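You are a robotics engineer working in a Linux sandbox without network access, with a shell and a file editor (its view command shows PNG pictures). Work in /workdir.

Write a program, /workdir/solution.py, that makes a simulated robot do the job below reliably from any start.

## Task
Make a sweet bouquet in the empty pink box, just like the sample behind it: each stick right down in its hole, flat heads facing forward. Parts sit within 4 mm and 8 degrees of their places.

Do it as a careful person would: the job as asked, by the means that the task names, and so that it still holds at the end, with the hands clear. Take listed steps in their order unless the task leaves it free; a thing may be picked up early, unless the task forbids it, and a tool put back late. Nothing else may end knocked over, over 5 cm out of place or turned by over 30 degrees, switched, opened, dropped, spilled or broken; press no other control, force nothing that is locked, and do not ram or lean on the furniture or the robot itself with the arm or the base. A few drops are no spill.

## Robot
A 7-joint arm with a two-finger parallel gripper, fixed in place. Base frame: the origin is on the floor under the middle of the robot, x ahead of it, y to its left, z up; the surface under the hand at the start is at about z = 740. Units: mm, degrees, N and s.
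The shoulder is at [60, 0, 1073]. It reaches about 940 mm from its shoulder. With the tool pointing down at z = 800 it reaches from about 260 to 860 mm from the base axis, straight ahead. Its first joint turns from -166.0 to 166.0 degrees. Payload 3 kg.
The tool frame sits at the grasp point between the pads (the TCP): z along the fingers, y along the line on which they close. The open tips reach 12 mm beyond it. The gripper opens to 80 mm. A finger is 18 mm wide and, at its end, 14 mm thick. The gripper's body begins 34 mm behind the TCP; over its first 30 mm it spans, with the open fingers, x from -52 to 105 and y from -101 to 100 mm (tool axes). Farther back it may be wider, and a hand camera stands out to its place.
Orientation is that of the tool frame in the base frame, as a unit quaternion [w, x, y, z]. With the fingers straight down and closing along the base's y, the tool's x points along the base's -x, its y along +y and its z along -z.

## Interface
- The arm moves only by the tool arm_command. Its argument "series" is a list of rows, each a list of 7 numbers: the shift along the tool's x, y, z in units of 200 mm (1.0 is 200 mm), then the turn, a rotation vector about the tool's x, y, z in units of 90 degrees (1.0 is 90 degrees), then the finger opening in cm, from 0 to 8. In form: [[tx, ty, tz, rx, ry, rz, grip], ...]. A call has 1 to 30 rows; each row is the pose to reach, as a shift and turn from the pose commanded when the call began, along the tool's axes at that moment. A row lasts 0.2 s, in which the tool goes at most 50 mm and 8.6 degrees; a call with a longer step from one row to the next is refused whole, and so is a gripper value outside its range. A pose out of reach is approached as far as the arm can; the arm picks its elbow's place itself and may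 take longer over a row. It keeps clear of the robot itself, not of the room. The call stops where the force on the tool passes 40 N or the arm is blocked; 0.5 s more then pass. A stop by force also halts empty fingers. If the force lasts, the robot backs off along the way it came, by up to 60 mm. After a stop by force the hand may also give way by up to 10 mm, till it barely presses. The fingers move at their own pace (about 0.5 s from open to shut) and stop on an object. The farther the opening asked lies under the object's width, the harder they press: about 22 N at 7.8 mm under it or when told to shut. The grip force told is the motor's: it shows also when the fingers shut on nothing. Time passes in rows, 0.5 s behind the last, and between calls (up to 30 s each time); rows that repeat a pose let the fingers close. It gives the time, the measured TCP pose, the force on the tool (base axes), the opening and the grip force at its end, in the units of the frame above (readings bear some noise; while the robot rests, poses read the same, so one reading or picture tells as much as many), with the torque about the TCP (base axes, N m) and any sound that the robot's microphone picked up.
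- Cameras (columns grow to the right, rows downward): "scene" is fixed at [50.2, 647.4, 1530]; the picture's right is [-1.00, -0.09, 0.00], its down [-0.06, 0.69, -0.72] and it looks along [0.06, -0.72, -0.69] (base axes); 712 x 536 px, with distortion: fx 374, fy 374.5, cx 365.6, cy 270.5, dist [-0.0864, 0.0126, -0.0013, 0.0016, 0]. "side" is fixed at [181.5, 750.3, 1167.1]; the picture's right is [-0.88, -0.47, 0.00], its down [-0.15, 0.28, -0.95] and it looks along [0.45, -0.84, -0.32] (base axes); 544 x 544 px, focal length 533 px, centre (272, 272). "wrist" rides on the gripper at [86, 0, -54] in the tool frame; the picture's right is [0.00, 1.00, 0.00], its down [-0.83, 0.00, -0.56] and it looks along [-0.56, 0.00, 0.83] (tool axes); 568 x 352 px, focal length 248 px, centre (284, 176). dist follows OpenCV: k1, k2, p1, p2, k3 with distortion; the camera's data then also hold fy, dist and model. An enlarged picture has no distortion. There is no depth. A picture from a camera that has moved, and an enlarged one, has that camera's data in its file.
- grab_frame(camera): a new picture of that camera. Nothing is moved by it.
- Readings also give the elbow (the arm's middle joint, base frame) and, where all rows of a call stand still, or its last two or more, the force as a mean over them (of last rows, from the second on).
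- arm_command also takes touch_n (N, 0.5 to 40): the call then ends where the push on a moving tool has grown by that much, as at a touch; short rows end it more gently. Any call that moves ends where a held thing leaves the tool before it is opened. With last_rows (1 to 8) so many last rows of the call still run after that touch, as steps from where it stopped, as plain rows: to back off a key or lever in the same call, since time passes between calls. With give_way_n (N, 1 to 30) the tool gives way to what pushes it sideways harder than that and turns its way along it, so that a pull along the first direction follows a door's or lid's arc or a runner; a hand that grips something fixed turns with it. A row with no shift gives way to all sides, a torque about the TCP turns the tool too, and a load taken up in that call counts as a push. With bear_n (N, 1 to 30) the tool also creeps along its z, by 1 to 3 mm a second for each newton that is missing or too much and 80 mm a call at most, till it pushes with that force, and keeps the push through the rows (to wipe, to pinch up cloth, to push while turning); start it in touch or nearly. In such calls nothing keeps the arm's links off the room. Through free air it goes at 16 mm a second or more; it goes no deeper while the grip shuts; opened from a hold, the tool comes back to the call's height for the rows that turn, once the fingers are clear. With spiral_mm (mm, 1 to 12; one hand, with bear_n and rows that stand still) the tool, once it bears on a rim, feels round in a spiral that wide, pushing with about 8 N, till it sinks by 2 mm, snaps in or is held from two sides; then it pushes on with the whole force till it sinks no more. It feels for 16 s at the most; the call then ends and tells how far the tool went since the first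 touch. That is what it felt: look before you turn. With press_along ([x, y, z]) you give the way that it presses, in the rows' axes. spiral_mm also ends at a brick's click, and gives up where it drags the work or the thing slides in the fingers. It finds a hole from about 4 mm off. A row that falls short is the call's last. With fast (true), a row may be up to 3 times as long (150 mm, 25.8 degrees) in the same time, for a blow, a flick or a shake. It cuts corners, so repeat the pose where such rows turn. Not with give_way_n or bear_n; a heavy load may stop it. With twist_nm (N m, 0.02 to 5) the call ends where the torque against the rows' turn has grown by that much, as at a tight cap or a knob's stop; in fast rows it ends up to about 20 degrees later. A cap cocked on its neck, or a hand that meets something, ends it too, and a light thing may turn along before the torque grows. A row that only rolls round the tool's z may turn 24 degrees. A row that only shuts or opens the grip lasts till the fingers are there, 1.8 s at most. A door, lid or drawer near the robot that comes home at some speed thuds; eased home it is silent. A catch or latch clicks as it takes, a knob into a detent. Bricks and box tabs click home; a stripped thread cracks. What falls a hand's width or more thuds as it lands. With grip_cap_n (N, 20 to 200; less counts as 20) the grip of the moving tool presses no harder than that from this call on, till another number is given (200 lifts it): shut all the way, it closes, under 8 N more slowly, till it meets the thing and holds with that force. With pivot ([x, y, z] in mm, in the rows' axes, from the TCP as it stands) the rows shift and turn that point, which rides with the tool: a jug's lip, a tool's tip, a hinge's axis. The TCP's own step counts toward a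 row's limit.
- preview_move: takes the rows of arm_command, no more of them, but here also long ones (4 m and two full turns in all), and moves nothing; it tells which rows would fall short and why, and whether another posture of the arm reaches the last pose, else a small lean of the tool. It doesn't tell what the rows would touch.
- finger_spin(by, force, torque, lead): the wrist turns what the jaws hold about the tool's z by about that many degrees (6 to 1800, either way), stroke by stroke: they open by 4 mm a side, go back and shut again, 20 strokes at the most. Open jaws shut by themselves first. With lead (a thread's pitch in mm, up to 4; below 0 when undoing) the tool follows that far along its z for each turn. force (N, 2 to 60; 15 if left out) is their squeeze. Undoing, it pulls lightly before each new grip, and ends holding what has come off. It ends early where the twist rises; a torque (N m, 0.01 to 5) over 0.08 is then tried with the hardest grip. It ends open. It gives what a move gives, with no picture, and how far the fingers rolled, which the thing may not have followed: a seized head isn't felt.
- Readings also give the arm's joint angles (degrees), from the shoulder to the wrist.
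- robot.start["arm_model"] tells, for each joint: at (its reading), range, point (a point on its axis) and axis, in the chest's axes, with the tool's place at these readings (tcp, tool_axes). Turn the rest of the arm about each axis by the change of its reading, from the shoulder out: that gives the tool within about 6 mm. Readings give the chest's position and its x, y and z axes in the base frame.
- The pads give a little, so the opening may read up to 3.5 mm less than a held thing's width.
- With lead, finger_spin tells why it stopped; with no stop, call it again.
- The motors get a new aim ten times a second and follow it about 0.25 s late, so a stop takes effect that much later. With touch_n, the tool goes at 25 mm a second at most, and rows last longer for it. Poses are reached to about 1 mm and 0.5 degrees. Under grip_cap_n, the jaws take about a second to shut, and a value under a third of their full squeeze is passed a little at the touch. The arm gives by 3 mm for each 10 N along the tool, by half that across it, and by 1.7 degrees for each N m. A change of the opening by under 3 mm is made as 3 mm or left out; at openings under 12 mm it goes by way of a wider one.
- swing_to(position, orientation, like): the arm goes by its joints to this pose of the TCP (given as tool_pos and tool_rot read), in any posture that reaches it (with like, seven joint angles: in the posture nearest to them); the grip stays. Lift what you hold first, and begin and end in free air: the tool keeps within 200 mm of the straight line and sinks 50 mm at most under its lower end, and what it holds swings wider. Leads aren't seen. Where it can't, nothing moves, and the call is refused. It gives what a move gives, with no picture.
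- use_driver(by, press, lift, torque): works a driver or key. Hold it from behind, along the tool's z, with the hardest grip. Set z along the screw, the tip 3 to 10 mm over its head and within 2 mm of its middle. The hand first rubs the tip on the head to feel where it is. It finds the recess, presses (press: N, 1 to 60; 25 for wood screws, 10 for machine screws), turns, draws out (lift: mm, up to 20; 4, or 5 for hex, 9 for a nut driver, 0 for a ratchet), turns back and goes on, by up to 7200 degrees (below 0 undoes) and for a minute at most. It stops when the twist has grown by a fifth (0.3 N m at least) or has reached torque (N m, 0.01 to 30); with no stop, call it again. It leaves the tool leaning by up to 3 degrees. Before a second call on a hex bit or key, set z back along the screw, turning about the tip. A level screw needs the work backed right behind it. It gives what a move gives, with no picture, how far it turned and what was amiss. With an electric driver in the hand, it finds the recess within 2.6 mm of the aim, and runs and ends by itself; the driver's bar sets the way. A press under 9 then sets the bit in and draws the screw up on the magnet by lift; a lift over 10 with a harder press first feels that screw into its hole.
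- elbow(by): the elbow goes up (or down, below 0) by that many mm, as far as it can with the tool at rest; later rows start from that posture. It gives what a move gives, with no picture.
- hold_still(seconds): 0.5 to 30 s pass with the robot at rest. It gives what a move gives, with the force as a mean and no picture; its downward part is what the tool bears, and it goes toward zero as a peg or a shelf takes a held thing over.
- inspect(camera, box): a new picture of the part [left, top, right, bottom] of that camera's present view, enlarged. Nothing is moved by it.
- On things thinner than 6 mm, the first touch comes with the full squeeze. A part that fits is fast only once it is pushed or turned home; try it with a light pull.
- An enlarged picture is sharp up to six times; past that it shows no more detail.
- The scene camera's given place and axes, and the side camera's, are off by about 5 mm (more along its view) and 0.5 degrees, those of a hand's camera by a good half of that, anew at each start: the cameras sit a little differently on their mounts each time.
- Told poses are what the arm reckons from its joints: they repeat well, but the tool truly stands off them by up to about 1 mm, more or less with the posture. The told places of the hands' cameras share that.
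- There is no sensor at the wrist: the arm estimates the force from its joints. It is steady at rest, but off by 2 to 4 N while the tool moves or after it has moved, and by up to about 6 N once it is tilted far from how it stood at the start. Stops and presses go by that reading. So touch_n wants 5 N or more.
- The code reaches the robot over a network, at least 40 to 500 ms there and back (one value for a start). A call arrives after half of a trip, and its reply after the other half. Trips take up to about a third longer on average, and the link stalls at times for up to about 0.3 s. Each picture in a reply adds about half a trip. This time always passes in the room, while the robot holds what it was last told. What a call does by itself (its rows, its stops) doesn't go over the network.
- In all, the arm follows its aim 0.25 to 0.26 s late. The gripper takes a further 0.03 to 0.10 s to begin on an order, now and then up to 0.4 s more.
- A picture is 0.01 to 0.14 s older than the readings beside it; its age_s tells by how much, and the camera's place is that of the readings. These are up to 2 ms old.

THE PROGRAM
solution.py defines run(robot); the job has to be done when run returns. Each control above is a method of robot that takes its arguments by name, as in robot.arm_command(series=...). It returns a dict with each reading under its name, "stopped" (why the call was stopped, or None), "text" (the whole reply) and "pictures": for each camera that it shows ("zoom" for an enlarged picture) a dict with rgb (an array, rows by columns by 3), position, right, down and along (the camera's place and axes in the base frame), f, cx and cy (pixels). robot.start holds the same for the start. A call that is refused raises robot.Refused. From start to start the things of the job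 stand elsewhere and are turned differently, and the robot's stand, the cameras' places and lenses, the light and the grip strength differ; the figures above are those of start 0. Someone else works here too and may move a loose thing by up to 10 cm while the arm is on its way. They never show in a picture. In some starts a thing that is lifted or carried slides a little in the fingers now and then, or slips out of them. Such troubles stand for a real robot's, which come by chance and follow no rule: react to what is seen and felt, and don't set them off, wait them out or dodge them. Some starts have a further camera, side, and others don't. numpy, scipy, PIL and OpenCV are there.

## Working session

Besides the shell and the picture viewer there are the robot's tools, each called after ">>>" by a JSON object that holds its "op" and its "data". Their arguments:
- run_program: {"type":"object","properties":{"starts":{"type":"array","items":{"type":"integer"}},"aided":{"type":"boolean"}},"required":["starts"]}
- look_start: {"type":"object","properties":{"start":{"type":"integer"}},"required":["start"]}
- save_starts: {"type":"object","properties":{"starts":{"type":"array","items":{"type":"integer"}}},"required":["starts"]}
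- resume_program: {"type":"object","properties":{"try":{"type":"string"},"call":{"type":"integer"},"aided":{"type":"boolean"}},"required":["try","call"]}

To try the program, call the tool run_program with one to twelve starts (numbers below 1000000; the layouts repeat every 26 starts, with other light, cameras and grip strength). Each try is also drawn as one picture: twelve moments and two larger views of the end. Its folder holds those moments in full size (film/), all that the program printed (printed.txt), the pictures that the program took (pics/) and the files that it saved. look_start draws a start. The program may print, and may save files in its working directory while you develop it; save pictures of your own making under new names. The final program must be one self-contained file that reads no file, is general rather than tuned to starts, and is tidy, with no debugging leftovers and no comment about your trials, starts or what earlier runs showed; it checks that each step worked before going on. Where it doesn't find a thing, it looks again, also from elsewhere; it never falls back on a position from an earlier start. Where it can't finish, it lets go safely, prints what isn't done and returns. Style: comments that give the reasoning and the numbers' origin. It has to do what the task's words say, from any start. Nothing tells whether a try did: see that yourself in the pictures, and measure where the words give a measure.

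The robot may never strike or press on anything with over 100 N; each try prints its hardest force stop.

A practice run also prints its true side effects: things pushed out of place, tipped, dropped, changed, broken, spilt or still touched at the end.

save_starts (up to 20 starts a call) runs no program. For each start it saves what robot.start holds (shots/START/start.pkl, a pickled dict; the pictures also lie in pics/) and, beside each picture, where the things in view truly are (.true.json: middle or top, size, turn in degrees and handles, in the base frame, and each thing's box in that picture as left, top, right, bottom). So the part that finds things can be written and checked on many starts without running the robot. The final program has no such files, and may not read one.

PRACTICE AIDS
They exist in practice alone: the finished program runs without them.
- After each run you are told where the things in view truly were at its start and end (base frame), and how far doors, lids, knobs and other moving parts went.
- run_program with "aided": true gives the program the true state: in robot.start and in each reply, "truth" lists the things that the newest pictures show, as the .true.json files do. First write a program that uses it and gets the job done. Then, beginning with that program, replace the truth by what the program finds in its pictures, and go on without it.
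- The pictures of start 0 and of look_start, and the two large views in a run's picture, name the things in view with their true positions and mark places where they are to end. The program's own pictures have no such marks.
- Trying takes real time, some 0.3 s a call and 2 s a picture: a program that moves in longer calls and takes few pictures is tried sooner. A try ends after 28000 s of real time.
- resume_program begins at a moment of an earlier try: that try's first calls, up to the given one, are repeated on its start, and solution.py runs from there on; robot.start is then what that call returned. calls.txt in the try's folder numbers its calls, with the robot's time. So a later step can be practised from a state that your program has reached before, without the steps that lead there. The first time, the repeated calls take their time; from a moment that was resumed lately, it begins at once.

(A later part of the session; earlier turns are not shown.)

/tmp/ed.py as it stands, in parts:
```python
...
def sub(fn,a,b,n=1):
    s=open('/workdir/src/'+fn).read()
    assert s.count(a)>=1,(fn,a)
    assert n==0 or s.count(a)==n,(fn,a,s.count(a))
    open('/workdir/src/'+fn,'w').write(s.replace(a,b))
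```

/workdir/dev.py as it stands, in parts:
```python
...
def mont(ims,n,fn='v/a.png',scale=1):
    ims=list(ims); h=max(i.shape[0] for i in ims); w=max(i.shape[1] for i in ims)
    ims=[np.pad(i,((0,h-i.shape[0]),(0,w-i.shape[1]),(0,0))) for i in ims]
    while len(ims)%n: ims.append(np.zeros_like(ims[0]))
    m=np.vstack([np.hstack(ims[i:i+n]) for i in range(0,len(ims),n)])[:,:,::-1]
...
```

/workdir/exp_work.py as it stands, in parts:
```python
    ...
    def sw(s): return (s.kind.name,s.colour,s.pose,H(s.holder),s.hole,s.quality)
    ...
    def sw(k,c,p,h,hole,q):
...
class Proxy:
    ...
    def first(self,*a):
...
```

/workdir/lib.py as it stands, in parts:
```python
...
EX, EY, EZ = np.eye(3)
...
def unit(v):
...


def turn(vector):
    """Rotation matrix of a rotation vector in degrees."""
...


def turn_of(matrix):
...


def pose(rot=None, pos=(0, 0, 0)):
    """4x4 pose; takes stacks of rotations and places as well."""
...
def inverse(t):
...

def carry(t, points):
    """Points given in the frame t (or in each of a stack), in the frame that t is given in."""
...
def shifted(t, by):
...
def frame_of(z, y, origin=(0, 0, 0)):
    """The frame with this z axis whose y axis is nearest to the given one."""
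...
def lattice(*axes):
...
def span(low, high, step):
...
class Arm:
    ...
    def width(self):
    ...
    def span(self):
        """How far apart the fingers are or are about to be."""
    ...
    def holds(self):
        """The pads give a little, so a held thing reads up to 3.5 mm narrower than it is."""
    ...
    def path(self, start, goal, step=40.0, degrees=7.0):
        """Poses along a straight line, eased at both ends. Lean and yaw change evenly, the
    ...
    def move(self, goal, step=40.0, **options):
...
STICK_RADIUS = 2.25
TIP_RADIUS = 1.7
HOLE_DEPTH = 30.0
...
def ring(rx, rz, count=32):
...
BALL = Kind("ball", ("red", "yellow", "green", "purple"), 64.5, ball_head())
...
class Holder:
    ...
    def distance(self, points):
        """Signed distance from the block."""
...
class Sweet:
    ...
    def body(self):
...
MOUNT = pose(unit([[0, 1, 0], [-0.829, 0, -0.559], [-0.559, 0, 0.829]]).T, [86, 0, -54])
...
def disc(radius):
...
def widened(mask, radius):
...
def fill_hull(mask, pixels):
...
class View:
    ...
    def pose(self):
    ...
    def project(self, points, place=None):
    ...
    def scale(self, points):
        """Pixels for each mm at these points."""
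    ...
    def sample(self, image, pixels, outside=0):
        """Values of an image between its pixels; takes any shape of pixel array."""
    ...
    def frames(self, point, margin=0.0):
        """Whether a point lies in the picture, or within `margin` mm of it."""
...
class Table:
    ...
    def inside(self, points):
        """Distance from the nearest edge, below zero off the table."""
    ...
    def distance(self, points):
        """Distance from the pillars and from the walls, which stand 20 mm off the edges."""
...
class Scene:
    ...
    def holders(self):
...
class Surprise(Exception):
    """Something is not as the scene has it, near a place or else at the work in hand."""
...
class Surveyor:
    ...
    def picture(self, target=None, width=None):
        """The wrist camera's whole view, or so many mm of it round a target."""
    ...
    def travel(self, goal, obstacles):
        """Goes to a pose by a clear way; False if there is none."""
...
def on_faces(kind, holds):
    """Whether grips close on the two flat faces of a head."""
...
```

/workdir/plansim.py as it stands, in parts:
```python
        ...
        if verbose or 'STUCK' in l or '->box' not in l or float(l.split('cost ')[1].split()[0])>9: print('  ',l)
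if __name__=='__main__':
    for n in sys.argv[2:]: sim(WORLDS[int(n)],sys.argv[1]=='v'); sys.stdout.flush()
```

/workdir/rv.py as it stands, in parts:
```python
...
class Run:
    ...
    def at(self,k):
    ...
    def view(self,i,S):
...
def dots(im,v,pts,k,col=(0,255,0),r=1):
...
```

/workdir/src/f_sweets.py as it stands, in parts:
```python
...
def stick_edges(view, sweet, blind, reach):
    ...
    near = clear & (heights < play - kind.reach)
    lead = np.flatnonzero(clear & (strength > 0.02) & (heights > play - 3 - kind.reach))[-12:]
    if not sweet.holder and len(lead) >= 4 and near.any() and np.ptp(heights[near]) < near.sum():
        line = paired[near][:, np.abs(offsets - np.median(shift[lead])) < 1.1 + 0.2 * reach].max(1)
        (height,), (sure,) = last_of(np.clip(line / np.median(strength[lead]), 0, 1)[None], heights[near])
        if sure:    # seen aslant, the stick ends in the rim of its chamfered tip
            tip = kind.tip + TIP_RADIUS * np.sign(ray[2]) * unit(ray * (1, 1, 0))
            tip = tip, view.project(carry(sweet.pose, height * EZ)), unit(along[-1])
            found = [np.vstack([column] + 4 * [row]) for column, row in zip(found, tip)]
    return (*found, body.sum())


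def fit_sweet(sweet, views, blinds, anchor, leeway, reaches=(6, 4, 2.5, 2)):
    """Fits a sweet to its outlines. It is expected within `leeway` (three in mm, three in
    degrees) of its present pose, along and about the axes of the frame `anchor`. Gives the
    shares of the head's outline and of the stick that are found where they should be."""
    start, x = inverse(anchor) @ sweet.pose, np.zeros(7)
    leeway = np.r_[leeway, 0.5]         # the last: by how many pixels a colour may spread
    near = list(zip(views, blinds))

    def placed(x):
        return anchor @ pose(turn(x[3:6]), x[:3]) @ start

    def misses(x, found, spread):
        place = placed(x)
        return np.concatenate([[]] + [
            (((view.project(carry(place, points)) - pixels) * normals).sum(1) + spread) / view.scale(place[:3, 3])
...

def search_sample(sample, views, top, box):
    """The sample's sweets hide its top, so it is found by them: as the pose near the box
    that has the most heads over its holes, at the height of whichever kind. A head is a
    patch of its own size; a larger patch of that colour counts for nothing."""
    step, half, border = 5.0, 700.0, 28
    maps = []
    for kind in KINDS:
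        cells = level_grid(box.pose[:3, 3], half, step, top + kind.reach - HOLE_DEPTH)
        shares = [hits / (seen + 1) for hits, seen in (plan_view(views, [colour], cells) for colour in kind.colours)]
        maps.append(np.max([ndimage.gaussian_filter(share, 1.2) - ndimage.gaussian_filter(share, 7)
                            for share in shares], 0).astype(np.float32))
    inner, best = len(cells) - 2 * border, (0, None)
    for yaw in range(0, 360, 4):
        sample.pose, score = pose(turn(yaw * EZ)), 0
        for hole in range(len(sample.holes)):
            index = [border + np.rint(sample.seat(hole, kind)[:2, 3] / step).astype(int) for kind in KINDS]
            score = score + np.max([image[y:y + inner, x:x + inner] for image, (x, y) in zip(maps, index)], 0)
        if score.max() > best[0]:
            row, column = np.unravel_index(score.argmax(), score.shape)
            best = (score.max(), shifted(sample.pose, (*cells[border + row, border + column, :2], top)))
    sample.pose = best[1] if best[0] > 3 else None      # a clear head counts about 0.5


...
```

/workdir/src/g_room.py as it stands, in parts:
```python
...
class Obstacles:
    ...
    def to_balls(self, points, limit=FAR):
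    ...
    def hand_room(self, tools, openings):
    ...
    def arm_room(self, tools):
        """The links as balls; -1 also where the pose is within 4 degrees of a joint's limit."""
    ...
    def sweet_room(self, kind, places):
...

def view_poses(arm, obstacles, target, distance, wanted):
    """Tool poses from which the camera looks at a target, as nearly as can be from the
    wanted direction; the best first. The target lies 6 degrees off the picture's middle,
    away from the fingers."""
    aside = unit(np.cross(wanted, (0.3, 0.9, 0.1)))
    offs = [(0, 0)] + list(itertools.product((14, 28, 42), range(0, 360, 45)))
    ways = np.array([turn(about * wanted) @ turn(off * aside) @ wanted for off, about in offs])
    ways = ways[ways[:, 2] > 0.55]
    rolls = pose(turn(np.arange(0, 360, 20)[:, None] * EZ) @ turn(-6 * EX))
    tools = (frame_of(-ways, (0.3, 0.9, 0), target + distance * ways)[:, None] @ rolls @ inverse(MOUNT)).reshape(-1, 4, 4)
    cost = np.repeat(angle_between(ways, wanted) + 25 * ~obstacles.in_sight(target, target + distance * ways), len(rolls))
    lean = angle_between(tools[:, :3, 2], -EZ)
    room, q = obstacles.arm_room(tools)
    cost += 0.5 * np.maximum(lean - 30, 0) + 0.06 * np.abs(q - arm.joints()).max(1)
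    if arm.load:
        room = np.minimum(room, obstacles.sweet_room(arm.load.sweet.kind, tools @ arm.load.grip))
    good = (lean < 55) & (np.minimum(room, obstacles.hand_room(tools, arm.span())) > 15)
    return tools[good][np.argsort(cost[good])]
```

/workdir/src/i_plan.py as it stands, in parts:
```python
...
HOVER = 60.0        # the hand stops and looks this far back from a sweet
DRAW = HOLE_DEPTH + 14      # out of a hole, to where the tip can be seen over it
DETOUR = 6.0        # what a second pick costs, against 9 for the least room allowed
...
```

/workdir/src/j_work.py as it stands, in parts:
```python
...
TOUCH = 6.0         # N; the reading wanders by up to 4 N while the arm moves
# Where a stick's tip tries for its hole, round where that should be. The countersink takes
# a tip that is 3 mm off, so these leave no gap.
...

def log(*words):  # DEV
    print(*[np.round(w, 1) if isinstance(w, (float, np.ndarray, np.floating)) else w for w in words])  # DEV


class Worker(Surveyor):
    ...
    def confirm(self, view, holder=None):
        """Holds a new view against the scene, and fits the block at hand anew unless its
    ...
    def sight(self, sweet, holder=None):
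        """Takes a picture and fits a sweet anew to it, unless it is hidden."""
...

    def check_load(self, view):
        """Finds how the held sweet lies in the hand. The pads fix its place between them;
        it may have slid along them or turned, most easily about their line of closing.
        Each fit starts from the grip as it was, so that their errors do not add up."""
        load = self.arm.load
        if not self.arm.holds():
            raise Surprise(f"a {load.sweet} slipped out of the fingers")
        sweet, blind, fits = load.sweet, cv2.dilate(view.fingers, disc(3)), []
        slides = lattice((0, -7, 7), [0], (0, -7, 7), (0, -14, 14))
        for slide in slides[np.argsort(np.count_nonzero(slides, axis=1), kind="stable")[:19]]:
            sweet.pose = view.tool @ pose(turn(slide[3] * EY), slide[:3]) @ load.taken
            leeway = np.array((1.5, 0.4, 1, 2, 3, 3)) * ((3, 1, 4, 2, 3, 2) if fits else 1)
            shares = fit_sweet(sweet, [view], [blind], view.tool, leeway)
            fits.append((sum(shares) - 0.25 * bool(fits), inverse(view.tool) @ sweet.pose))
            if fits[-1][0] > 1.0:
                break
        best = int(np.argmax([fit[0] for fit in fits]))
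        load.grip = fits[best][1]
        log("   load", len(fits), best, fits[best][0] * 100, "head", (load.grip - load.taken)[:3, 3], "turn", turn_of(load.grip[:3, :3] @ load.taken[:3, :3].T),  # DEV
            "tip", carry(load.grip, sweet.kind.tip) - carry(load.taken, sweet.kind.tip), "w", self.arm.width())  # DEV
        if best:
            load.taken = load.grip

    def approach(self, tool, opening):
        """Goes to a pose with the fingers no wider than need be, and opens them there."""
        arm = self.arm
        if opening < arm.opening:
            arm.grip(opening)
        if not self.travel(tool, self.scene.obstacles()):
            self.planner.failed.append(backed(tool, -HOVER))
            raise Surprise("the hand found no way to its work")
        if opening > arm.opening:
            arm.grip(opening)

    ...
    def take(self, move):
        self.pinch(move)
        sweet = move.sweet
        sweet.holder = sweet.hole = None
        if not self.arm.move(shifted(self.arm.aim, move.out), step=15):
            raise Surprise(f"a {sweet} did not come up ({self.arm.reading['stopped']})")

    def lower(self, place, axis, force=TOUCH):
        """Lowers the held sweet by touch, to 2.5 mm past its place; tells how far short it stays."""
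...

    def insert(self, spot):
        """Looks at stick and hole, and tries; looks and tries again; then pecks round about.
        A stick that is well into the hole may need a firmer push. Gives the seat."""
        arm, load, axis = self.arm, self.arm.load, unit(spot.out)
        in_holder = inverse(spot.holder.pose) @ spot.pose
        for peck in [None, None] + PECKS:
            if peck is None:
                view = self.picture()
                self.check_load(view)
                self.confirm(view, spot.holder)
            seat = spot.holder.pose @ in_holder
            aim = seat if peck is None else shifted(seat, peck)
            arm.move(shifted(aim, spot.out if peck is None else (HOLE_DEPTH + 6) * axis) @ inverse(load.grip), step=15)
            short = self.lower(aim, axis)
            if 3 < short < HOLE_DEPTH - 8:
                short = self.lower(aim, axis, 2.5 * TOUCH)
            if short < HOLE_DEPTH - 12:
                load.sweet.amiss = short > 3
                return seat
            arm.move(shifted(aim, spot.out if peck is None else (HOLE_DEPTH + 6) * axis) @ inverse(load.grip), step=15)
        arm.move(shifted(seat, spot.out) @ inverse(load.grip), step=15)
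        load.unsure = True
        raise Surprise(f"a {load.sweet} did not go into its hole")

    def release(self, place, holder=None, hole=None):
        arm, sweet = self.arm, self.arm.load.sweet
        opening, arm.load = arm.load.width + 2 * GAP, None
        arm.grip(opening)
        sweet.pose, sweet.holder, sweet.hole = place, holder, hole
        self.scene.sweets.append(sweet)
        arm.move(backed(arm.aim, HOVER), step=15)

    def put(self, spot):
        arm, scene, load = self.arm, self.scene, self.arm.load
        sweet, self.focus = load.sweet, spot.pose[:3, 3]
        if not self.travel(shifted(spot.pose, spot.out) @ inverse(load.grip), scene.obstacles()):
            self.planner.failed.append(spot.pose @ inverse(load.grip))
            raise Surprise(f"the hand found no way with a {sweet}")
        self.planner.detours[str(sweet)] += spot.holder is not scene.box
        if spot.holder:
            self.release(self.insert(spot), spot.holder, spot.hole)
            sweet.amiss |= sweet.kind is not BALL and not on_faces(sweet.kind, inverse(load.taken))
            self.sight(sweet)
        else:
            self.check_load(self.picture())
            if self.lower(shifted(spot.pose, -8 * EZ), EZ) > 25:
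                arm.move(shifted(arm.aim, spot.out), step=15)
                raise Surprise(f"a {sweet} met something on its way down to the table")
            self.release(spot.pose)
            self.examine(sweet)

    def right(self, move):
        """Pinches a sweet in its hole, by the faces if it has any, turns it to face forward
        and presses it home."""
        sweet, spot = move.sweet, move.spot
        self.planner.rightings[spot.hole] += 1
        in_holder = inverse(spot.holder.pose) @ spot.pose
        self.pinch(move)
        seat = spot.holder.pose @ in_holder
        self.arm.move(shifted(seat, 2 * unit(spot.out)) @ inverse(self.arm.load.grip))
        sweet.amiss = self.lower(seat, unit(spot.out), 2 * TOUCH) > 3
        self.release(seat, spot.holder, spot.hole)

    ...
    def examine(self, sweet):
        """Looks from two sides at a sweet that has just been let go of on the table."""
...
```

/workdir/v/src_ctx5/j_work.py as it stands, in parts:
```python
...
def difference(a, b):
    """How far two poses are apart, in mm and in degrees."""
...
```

View /workdir/v/a.png

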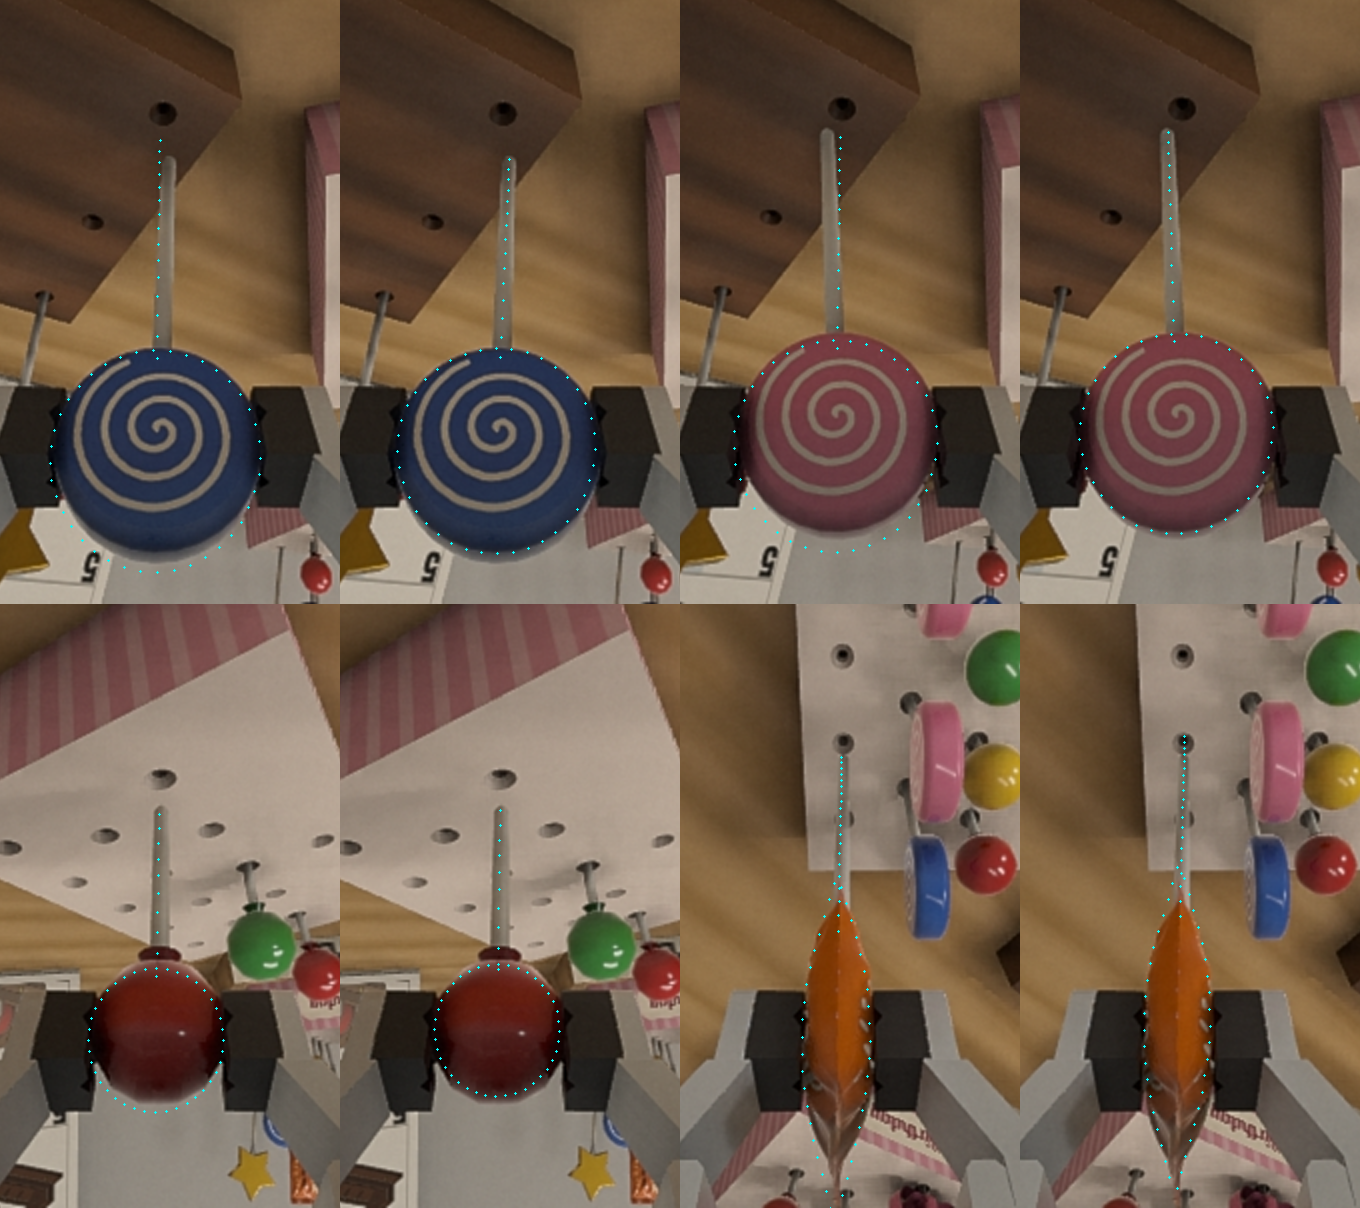

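```bash
cd /workdir; python3 - <<'E'
from ed import sub
sub('f_sweets.py','''            found = [np.vstack([column] + 4 * [row]) for column, row in zip(found, tip)]
    return (*found, body.sum())''','''            found = [np.vstack([column] + 4 * [row]) for column, row in zip(found, tip)]
    return (*found, body.sum() + len(found[0]) - good.sum())''')
sub('f_sweets.py','''    leeway = np.r_[leeway, 0.5]         # the last: by how many pixels a colour may spread
''','''    # the last: by how many pixels a colour may spread, or stay short of a glossy rim
    leeway = np.r_[leeway, max(0.5, 0.6 * min(view.scale(sweet.pose[:3, 3]) for view in views))]
''')
sub('i_plan.py','''DRAW = HOLE_DEPTH + 14      # out of a hole, to where the tip can be seen over it''','''DRAW = HOLE_DEPTH + 22      # out of a hole, to where the tip is seen clear of the hole''')
s=open('src/j_work.py').read()
a=s.index('    def check_load'); b=s.index('    def approach')
s=s[:a]+'''    def check_load(self, view, leeway):
        """Finds how the held sweet lies in the hand: within `leeway` of how it lay, unless
        it fits clearly better where it may have slid to. The pads fix its place between them;
        it slides along them, and turns most easily about their line of closing."""
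        load = self.arm.load
        if not self.arm.holds():
            raise Surprise(f"a {load.sweet} slipped out of the fingers", view.tool[:3, 3])
        sweet, fits = load.sweet, []
        sweet.pose = view.tool @ load.grip
        blind = cv2.dilate(view.fingers, disc(3))
        for holder in (self.scene.box, *self.scene.stands):     # a hole would pass for more of the stick
            for mouth in holder.pose @ holder.holes:
                if view.frames(mouth[:3, 3]):
                    fill_hull(blind, view.project(carry(mouth, ring(6.5, 6.5, 12)[:, [0, 2, 1]])))
        for slide in [None, *lattice((0, -7, 7), [0], (0, -7, 7), (0, -12, 12))]:
            start = load.grip if slide is None else pose(turn(slide[3] * EY), slide[:3]) @ load.grip
            sweet.pose = view.tool @ start
            shares = fit_sweet(sweet, [view], [blind], view.tool, leeway if slide is None else (3, 0.4, 3, 3, 6, 3))
            grip = inverse(view.tool) @ sweet.pose
            moved, turned = difference(grip, load.grip)
            fits.append((sum(shares) - (slide is not None) * (0.15 + moved / 50 + turned / 100), grip))
        best = int(np.argmax([fit[0] for fit in fits]))
        before = load.grip  # DEV
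        load.grip = fits[best][1]
        log("   load", best, fits[0][0] * 100, fits[best][0] * 100, "head", (load.grip - before)[:3, 3], "turn", turn_of(load.grip[:3, :3] @ before[:3, :3].T),  # DEV
            "tip", carry(load.grip, sweet.kind.tip) - carry(before, sweet.kind.tip), "w", self.arm.width())  # DEV

'''+s[b:]
open('src/j_work.py','w').write(s)
sub('j_work.py','''            raise Surprise(f"a {sweet} did not come up ({self.arm.reading['stopped']})")
''','''            raise Surprise(f"a {sweet} did not come up ({self.arm.reading['stopped']})")
        self.check_load(self.picture(), JUST_TAKEN)
''')
sub('j_work.py','''self.check_load(view)''','''self.check_load(view, CARRIED)''')
sub('j_work.py','''self.check_load(self.picture())''','''self.check_load(self.picture(), CARRIED)''')
sub('j_work.py','''

def log(''','''# How far a sweet may lie off its place in the hand, in mm and degrees along the tool's axes.
# The stick shows best right after the lift, against wood; against the white box it is faint.
JUST_TAKEN, CARRIED = (1.2, 0.4, 0.8, 2.5, 5, 3), (0.5, 0.2, 0.5, 0.6, 1.2, 1)


def log(''')
sub('j_work.py','''            if 3 < short < HOLE_DEPTH - 8:''','''            if 3 < short < HOLE_DEPTH - 3:''')
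E
cat > inhand.py <<'E'
import sys; sys.path.insert(0,'/workdir')
from rv import *
import io,contextlib
def go(d,only=None):
    r=Run(d); ims=[]; rng=np.random.default_rng(1)
    for i,p in enumerate(r.P):
        if p[2] and (not only or i in only):
            S=r.at(max(k for k,w in enumerate(r.states) if w['pics']<=i)); v=r.view(i,S); L=v.load; S.arm.load=L; S.arm.reading=dict(gripper_width=L.width)
            if p[0]['f']>300 or not any(np.linalg.norm(v.tool[:3,3]-h.pose[:3,3])<400 for h in S.scene.holders()): continue
            L.grip=L.taken; print(i,L.sweet.kind.name,end=''); S.check_load(v,JUST_TAKEN); sw=L.sweet; g=L.grip; out=[]
            for _ in range(N):
                L.grip=pose(turn(rng.uniform(-9,9)*EY),(rng.uniform(-6,6),0,rng.uniform(-6,6)))@g
                with contextlib.redirect_stdout(io.StringIO()): S.check_load(v,CARRIED)
                out.append(carry(L.grip,sw.kind.tip)-carry(g,sw.kind.tip))
            if N: print('        slid:',*out)
N=int(sys.argv[1])
for d in sys.argv[2:]: go(d)
E
OMP_NUM_THREADS=1 python3 inhand.py 3 017_start10 017_start1
```

```text
1 ball   load 0 140.4 140.4 head [0.2 0.2 0.2] turn [-0.9  0.3  0.2] tip [0.5 1.2 0.1] w 27.1
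        slid: [-8.7  0.4 -0.4] [20.2  1.  -9.4] [ 5.8  0.1 -1.5]
4 ball   load 0 156.6 156.6 head [ 0.2 -0.   0.2] turn [ 0.6  0.  -0. ] tip [ 0.2 -0.7  0.1] w 27.1
        slid: [ 0.1 -0.2 -0. ] [ 0.  -0.  -2.3] [-1.6 -0.2  2.1]
7 ball   load 0 145.8 145.8 head [0.3 0.1 0.1] turn [-0.4  0.8  0.1] tip [ 1.2  0.5 -0.1] w 27.1
        slid: [-2.8 -0.   3.9] [-1.3 -0.1  3.6] [-2.2 -0.1  3.6]
10 ball   load 1 105.6 133.7 head [0.7 0.1 1.6] turn [-0.6  0.3  0.1] tip [1.  0.7 1.4] w 27.1
        slid: [-1.1  0.1  1. ] [-0.2  1.4 -0.1] [-0.9  1.  -0.2]
13 ball   load 3 136.4 155.4 head [2.1 0.  0.8] turn [-0.1  7.   0.7] tip [ 1.6  0.8 -7. ] w 27.1
        slid: [ 0.1  0.1 -2.2] [-2.  -0.3  9.5] [-2.4 -0.2  6.6]
17 ball   load 0 161.4 161.4 head [-0.1  0.1  0.1] turn [-0.3 -0.8  0.1] tip [-0.7  0.4  0.7] w 27.1
        slid: [-1.1 -0.1  1.4] [-2.4 -0.1  7. ] [ 0.6  0.  -0.6]
20 ball   load 0 134.5 134.5 head [ 0.5 -0.1  0.3] turn [1.1 0.5 0. ] tip [ 1.1 -1.4  0.3] w 27.1
        slid: [-4.  -0.5  4.5] [16.5 -0.1  0.6] [-1.2 -0.4  1.3]
26 swirl   load 0 150.0 150.0 head [-0.2  0.1  0. ] turn [-1.1 -4.9 -0. ] tip [-8.7  2.  -0.3] w 12.0
        slid: [11.1 -0.1 -2.3] [-10.8  -0.    4.6] [ 9.1 -0.4  6.3]
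29 swirl   load 1 150.8 158.7 head [0.4 0.  1.4] turn [-0.3 -1.2  0.1] tip [-1.6  0.6  1.9] w 40.0
        slid: [11.2  0.2 -2.8] [0.6 0.  0.1] [0.2 0.  0.3]
33 swirl   load 1 140.0 167.4 head [-0.5  0.1  2.5] turn [-1.7 -4.4  0.3] tip [-8.   3.1  4.2] w 40.0
        slid: [-0.1  0.1 -0.7] [-1.2  0.1  2.5] [-10.8  -0.2   1.9]
34 swirl   load 1 140.0 167.4 head [-0.5  0.2  2.5] turn [-1.8 -4.4  0.3] tip [-8.   3.3  4.1] w 40.0
        slid: [-0.6  0.2  1.1] [-16.   -0.2   2.2] [-12.8  -0.2   1.4]
37 swirl   load 0 175.0 175.0 head [0.3 0.1 0.1] turn [-0.2  0.5  0.7] tip [1.1 0.5 0.1] w 12.0
        slid: [ 9.5  0.2 -1.2] [9.2 0.2 3.5] [-3.8 -0.1  5.3]
40 swirl   load 1 144.0 163.2 head [ 0.5 -0.2  2.6] turn [ 2.1  0.2 -0.8] tip [ 0.9 -4.   2.4] w 40.0
        slid: [14.3 -0.1 -5.4] [-17.1  -0.1   5.6] [-0.2 -0.2  0.9]
41 swirl   load 3 132.0 161.1 head [ 0.7 -0.2  2. ] turn [ 1.9 11.7 -0.7] tip [19.8 -3.7 -5.3] w 40.0
        slid: [-3.9 -0.2  2.1] [ 1.  -0.2 -0.9] [-4.6 -0.2  2.4]
44 swirl   load 1 156.6 157.8 head [0.1 0.  1.1] turn [-0.2 -0.1  0.2] tip [-0.   0.5  1.1] w 12.0
        slid: [-13.3   1.7  -0.5] [-8.6 -0.   0.8] [11.   0.2  1.1]
45 swirl   load 1 156.2 163.4 head [0.  0.  1.1] turn [-0.2 -0.3  0.5] tip [-0.5  0.3  1.1] w 12.0
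        slid: [-0.9 -0.1  1.6] [-0.3 -0.   0.9] [-7.3 -0.2  1.9]
51 star   load 0 190.9 190.9 head [-0.1  0.1  0.1] turn [-0.3 -1.2  0.4] tip [-3.   0.8  0. ] w 12.0
        slid: [ 3.6  0.1 -2.5] [12.4  0.3 -4.4] [19.7  0.4 -3.4]
54 toffeeTraceback (most recent call last):
  File "/workdir/inhand.py", line 17, in <module>
    for d in sys.argv[2:]: go(d)
                           ~~^^^
  File "/workdir/inhand.py", line 10, in go
    L.grip=L.taken; print(i,L.sweet.kind.name,end=''); S.check_load(v,JUST_TAKEN); sw=L.sweet; g=L.grip; out=[]
                                                       ~~~~~~~~~~~~^^^^^^^^^^^^^^
  File "/workdir/lib.py", line 2175, in check_load
    shares = fit_sweet(sweet, [view], [blind], view.tool, leeway if slide is None else (3, 0.4, 3, 3, 6, 3))
  File "/workdir/lib.py", line 987, in fit_sweet
    sticks = [stick_edges(view, sweet, blind, reach) for view, blind in near]
              ~~~~~~~~~~~^^^^^^^^^^^^^^^^^^^^^^^^^^^
  File "/workdir/lib.py", line 959, in stick_edges
    (height,), (sure,) = last_of(np.clip(line / np.median(strength[lead]), 0, 1)[None], heights[near])
                         ~~~~~~~^^^^^^^^^^^^^^^^^^^^^^^^^^^^^^^^^^^^^^^^^^^^^^^^^^^^^^^^^^^^^^^^^^^^^^
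  File "/workdir/lib.py", line 908, in last_of
    return offsets[last] + (offsets[1] - offsets[0]) / 2, (sums.max(1) > 0.4) & (sums.max(1) > sums[:, -1] + 0.4)
                            ~~~~~~~^^^
IndexError: index 1 is out of bounds for axis 0 with size 1
```

```bash
cd /workdir; cp v/src_ctx5/f_sweets.py src/f_sweets.py; python3 - <<'E'
from ed import sub
sub('f_sweets.py','''def search_sample(''','''def stick_in_hand(view, load):
    """The grip that lays a held stick on the grey line that a view shows against wood, up to
    that line's end, and how many mm of line speak for it. A sweet turns in the pads by some
    6 degrees about their line of closing, and by 2 otherwise."""
    kind, across = load.sweet.kind, load.taken[:3, :2]
    units = lattice(span(-3, 3, 0.06), span(-3, 3, 0.06))
    spread = np.linalg.cholesky(across.T @ np.diag([2, 6, 2]) ** 2 @ across)
    grips = pose(turn(units @ spread.T @ across.T)) @ load.taken
    prior = view.tool @ load.taken
    ray = unit(carry(prior, kind.tip) - view.eye) @ prior[:3, :3]
    line = span(-kind.neck - 4, -kind.reach, 2)[:, None] * EZ
    # seen aslant, a stick ends in the rim of its chamfered tip
    places = carry(view.tool @ grips, np.r_[line, line[-1:] + TIP_RADIUS * ray[2] * unit(ray * (1, 1, 0))])
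    pixels = view.project(places)
    steps, pixels, scale = np.diff(pixels, axis=1), (pixels[:, 1:] + pixels[:, :-1]) / 2, view.scale(places[:, 1:])
    aside = unit(steps.sum(1, keepdims=True))[..., ::-1] * (1, -1) * (STICK_RADIUS * scale)[..., None]
    grey = -view.tone[..., 0] - view.tone[..., 1]       # 0.5 on a stick, 0.15 at most on wood
    sides = [view.sample(grey, pixels + 0.5 * side * aside) - view.sample(grey, pixels + 1.8 * side * aside) for side in (-1, 1)]
    blind = widened(view.fingers, 4)
    fill_hull(blind, view.project(carry(prior, 1.15 * kind.head)))
    lengths = np.linalg.norm(steps, axis=-1) / scale * (1 - view.sample(blind, pixels, outside=1))
    evidence = ((np.clip(np.minimum(*sides) / 0.3, 0, 1) - 0.35) * lengths).sum(1)
    best = np.argmax(evidence - (units ** 2).sum(1) / 2)
    return grips[best], evidence[best]


def search_sample(''')
sub('g_room.py','''def view_poses(''','''def backdrops(obstacles, tool, load):
    """Poses near the given one and turned like it, from which the camera sees the held stick
    against bare wood; the nearest first."""
    table, kind = obstacles.table, load.sweet.kind
    shifts = lattice(span(-200, 200, 40), span(-200, 200, 40), (0, 60, 120))
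    shifts = shifts[np.argsort(np.linalg.norm(shifts, axis=1))]
    points = carry(tool @ load.grip, np.outer((0.6, 0.8, 1, 1.15), kind.tip))
    lines = points + span(0, 600, 10)[:, None, None] * unit(points - (tool @ MOUNT)[:3, 3]) + shifts[:, None, None]
    room = np.min([obstacles.to_balls(lines) - 8, table.distance(lines), table.inside(lines)]
                  + [holder.distance(lines) - 8 for holder in obstacles.holders if holder.shade == "white"], 0)
    ended = lines[..., 2] < table.z
    tools = shifted(tool, shifts[((room > 0) | ended).all((1, 2)) & ended[:, -1].all(1)])
    if not len(tools):
        return tools
    room = np.min([obstacles.hand_room(tools, load.width), obstacles.arm_room(tools)[0],
                   obstacles.sweet_room(kind, tools @ load.grip)], 0)
    return tools[room > 12]


def view_poses(''')
s=open('src/j_work.py').read()
a=s.index('    def check_load'); b=s.index('    def approach')
s=s[:a]+'''    def check_load(self, near):
        """Finds how the held sweet lies in the hand, in view of bare wood near a pose, since
        a stick hardly shows against the white box. Some grips hide the stick altogether."""
        load, obstacles = self.arm.load, self.scene.obstacles()
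        seen = carry(inverse(MOUNT) @ load.grip, 0.6 * load.sweet.kind.tip)
        if (np.abs(self.camera.f * seen[:2]) < seen[2] * self.camera.size / 2).all() and any(
                self.travel(tool, obstacles) for tool in backdrops(obstacles, near, load)[:9:3]):
            grip, evidence = stick_in_hand(self.picture(), load)
            log("   load", evidence, "turn", turn_of(grip[:3, :3] @ load.taken[:3, :3].T), "tip", carry(grip, load.sweet.kind.tip) - carry(load.taken, load.sweet.kind.tip),  # DEV
                "w", self.arm.width(), "at", (self.arm.aim - near)[:3, 3].round())  # DEV
            if evidence > 5:
                load.grip = grip

'''+s[b:]
a=s.index('    def insert'); b=s.index('    def release')
s=s[:a]+'''    def bring(self, spot):
        """Takes the held sweet to the way out of its spot."""
        arm, load = self.arm, self.arm.load
        if not self.travel(shifted(spot.pose, spot.out) @ inverse(load.grip), self.scene.obstacles()):
            self.planner.failed.append(spot.pose @ inverse(load.grip))
            raise Surprise(f"the hand found no way with a {load.sweet}")
        if not arm.holds():
            raise Surprise(f"a {load.sweet} slipped out of the fingers", arm.aim[:3, 3])

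    def peck(self, seat, axis):
        """Tries a stick in its hole, and tells how far short of its seat it stays. One that
        is past the mouth may need a firmer push. If it stays out, it is lifted again."""
        self.arm.move(shifted(seat, (HOLE_DEPTH + 7) * axis) @ inverse(self.arm.load.grip), step=15)
        short = self.lower(seat, axis)
        if 3 < short < HOLE_DEPTH - 3:
            short = self.lower(seat, axis, 2.5 * TOUCH)
        if short > HOLE_DEPTH / 2:
            self.arm.move(shifted(self.arm.aim, (HOLE_DEPTH + 7 - min(short, HOLE_DEPTH)) * axis), step=15)
        return short

    def insert(self, spot):
        """Looks at the stick, then at the hole, and tries. A touch on the top tells how far the
        sweet has slid along its stick, so it looks and tries once more; then it pecks round about."""
        arm, load, axis = self.arm, self.arm.load, unit(spot.out)
        in_holder = inverse(spot.holder.pose) @ spot.pose
        for count, (along, aside) in enumerate([(0, 0), *PECKS]):
            if count < 2:
                self.check_load(shifted(spot.pose, spot.out) @ inverse(load.grip))
                self.bring(spot)
                self.confirm(self.picture(), spot.holder)
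                spot.pose = spot.holder.pose @ in_holder
            mouth = frame_of(axis, arm.aim[:3, 1] + 0.01 * arm.aim[:3, 0])
            short = self.peck(shifted(spot.pose, carry(mouth, (along, aside, 0))), axis)
            if short <= HOLE_DEPTH / 2:
                load.sweet.amiss = short > 3
                return
            if count == 0 and short > HOLE_DEPTH + 1.5:
                load.taken, load.grip = (grip @ pose(pos=(HOLE_DEPTH - short) * EZ) for grip in (load.taken, load.grip))
        self.bring(spot)
        load.unsure = True
        raise Surprise(f"a {load.sweet} did not go into its hole")

'''+s[b:]
a=s.index('    def put'); b=s.index('    def right')
s=s[:a]+'''    def put(self, spot):
        arm, load = self.arm, self.arm.load
        sweet, self.focus = load.sweet, spot.pose[:3, 3]
        self.planner.detours[str(sweet)] += spot.holder is not self.scene.box
        if spot.holder:
            self.insert(spot)
            self.release(spot.pose, spot.holder, spot.hole)
            sweet.amiss |= sweet.kind is not BALL and not on_faces(sweet.kind, inverse(load.taken))
            self.sight(sweet)
        else:
            self.bring(spot)
            if self.lower(shifted(spot.pose, -8 * EZ), EZ) > 25:
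                arm.move(shifted(arm.aim, spot.out), step=15)
                raise Surprise(f"a {sweet} met something on its way down to the table")
            self.release(spot.pose)
            self.examine(sweet)

'''+s[b:]
a=s.index("# Where a stick's tip tries"); b=s.index('def log')
s=s[:a]+'''# Where a stick's tip tries for its hole, the likeliest first: mostly along the way that it
# swings about the pads' line of closing. The countersink takes a tip that is 2.7 mm off, so
# these leave no gap.
PECKS = sorted(((4.5 * (along + aside % 2 / 2), 3.9 * aside) for along in range(-4, 5) for aside in range(-2, 3)),
               key=lambda peck: np.hypot(peck[0], 2 * peck[1]))[:25]


'''+s[b:]
open('src/j_work.py','w').write(s)
sub('j_work.py','''        self.check_load(self.picture(), JUST_TAKEN)
''','')
E
cat > inhand.py <<'E'
import sys; sys.path.insert(0,'/workdir')
from rv import *
def go(d,only=None):
    r=Run(d); ims=[]
    for i,p in enumerate(r.P):
        if p[2] and (not only or i in only):
            S=r.at(max(k for k,w in enumerate(r.states) if w['pics']<=i)); v=r.view(i,S); L=v.load; t=time.time()
            g,ev=stick_in_hand(v,L); sw=L.sweet; sw.pose=v.tool@g
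            if ev<5: continue
            print(i,sw.kind.name,round(ev,1),turn_of(g[:3,:3]@L.taken[:3,:3].T),'tip',carry(g,sw.kind.tip)-carry(L.taken,sw.kind.tip),round(time.time()-t,1))
            tip=carry(sw.pose,sw.kind.tip); c=v.project(tip); k=5
            if not v.frames(tip,-3): continue
            im=cv2.resize(v.rgb,None,fx=k,fy=k,interpolation=cv2.INTER_CUBIC)
            dots(im,v,carry(sw.pose,sw.kind.tip+np.arange(0,30,6)[:,None]*EZ),k,(0,255,0),2); dots(im,v,carry(v.tool@L.taken,sw.kind.tip[None]),k,(255,0,0),2)
            im=np.pad(im,((200,200),(200,200),(0,0))); x,y=((c+.5)*k+200).astype(int)
            im=im[y-70:y+110,x-60:x+60].copy(); cv2.putText(im,f'{i} {sw.kind.name}',(3,15),0,.5,(255,255,0),1); ims.append(im)
    return ims
if __name__=='__main__': mont(sum([go(d) for d in sys.argv[1:]],[]),12)
E
OMP_NUM_THREADS=1 python3 inhand.py 017_start10 017_start1
```

```text
4 ball 10.9 [  1.2 -14.9   0. ] tip [-17.9  -1.4  -2.2] 0.0
13 ball 25.6 [  0.  -12.2   0. ] tip [-2.3  0.  13.5] 0.0
17 ball 25.3 [-0.7  7.9  0.7] tip [ 6.6  1.2 -6.9] 0.0
26 swirl 34.5 [-0.5 -2.9  0. ] tip [-5.2  0.9 -0.1] 0.0
29 swirl 45.3 [-0.1  7.9  0. ] tip [13.5  0.2 -4.6] 0.0
33 swirl 45.8 [-1.5  8.3  0.4] tip [13.9  2.8 -4.8] 0.0
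34 swirl 46.0 [-1.6  9.   0.4] tip [15.1  3.  -5.3] 0.0
40 swirl 46.0 [ 1.3 11.5 -0.3] tip [19.9 -2.4 -7.2] 0.0
41 swirl 46.0 [ 1.3 10.8 -0.3] tip [18.7 -2.4 -6.6] 0.0
51 star 65.1 [-0.4 14.4  0. ] tip [35.7  0.9 -4.4] 0.0
54 toffee 11.7 [ -2.  -11.9   0. ] tip [-31.    5.3  -3.4] 0.0
60 star 65.1 [-0.6 14.4  0. ] tip [35.5  1.5 -4.5] 0.0
63 toffee 59.5 [ 5.8 18.   0. ] tip [ 46.4 -14.9  -8. ] 0.0
1 ball 21.0 [-1.8 -6.5  0. ] tip [-7.8  2.2 -0.5] 0.0
```

View /workdir/v/a.png

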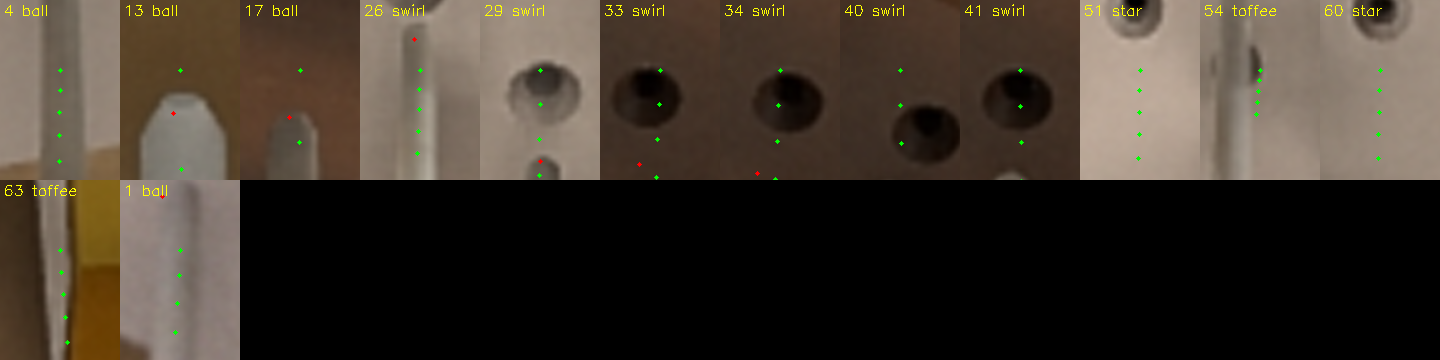

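```bash
cd /workdir && wc -l src/*.py && ls
```

```text
   105 src/a_geom.py
   148 src/b_arm.py
   181 src/c_things.py
   180 src/d_view.py
   211 src/e_find.py
   278 src/f_sweets.py
   178 src/g_room.py
   357 src/h_scene.py
   507 src/i_plan.py
   306 src/j_work.py
    24 src/k_run.py
  2475 total
__pycache__
base.py
col.py
dev.py
ed.py
evalfit.py
exp_drag.py
exp_pre.py
exp_survey.py
exp_track.py
exp_work.py
gm.py
handview.py
he14.npy
inhand.py
lib.py
lib0.py
meas1.py
meas2.py
mk.sh
mkkeys.py
mont.py
mos.py
pics
plansim.py
psall.sh
resurvey.py
runs
rv.py
shots
solution.py
src
start0
t.py
t0.py
tab.py
v
```

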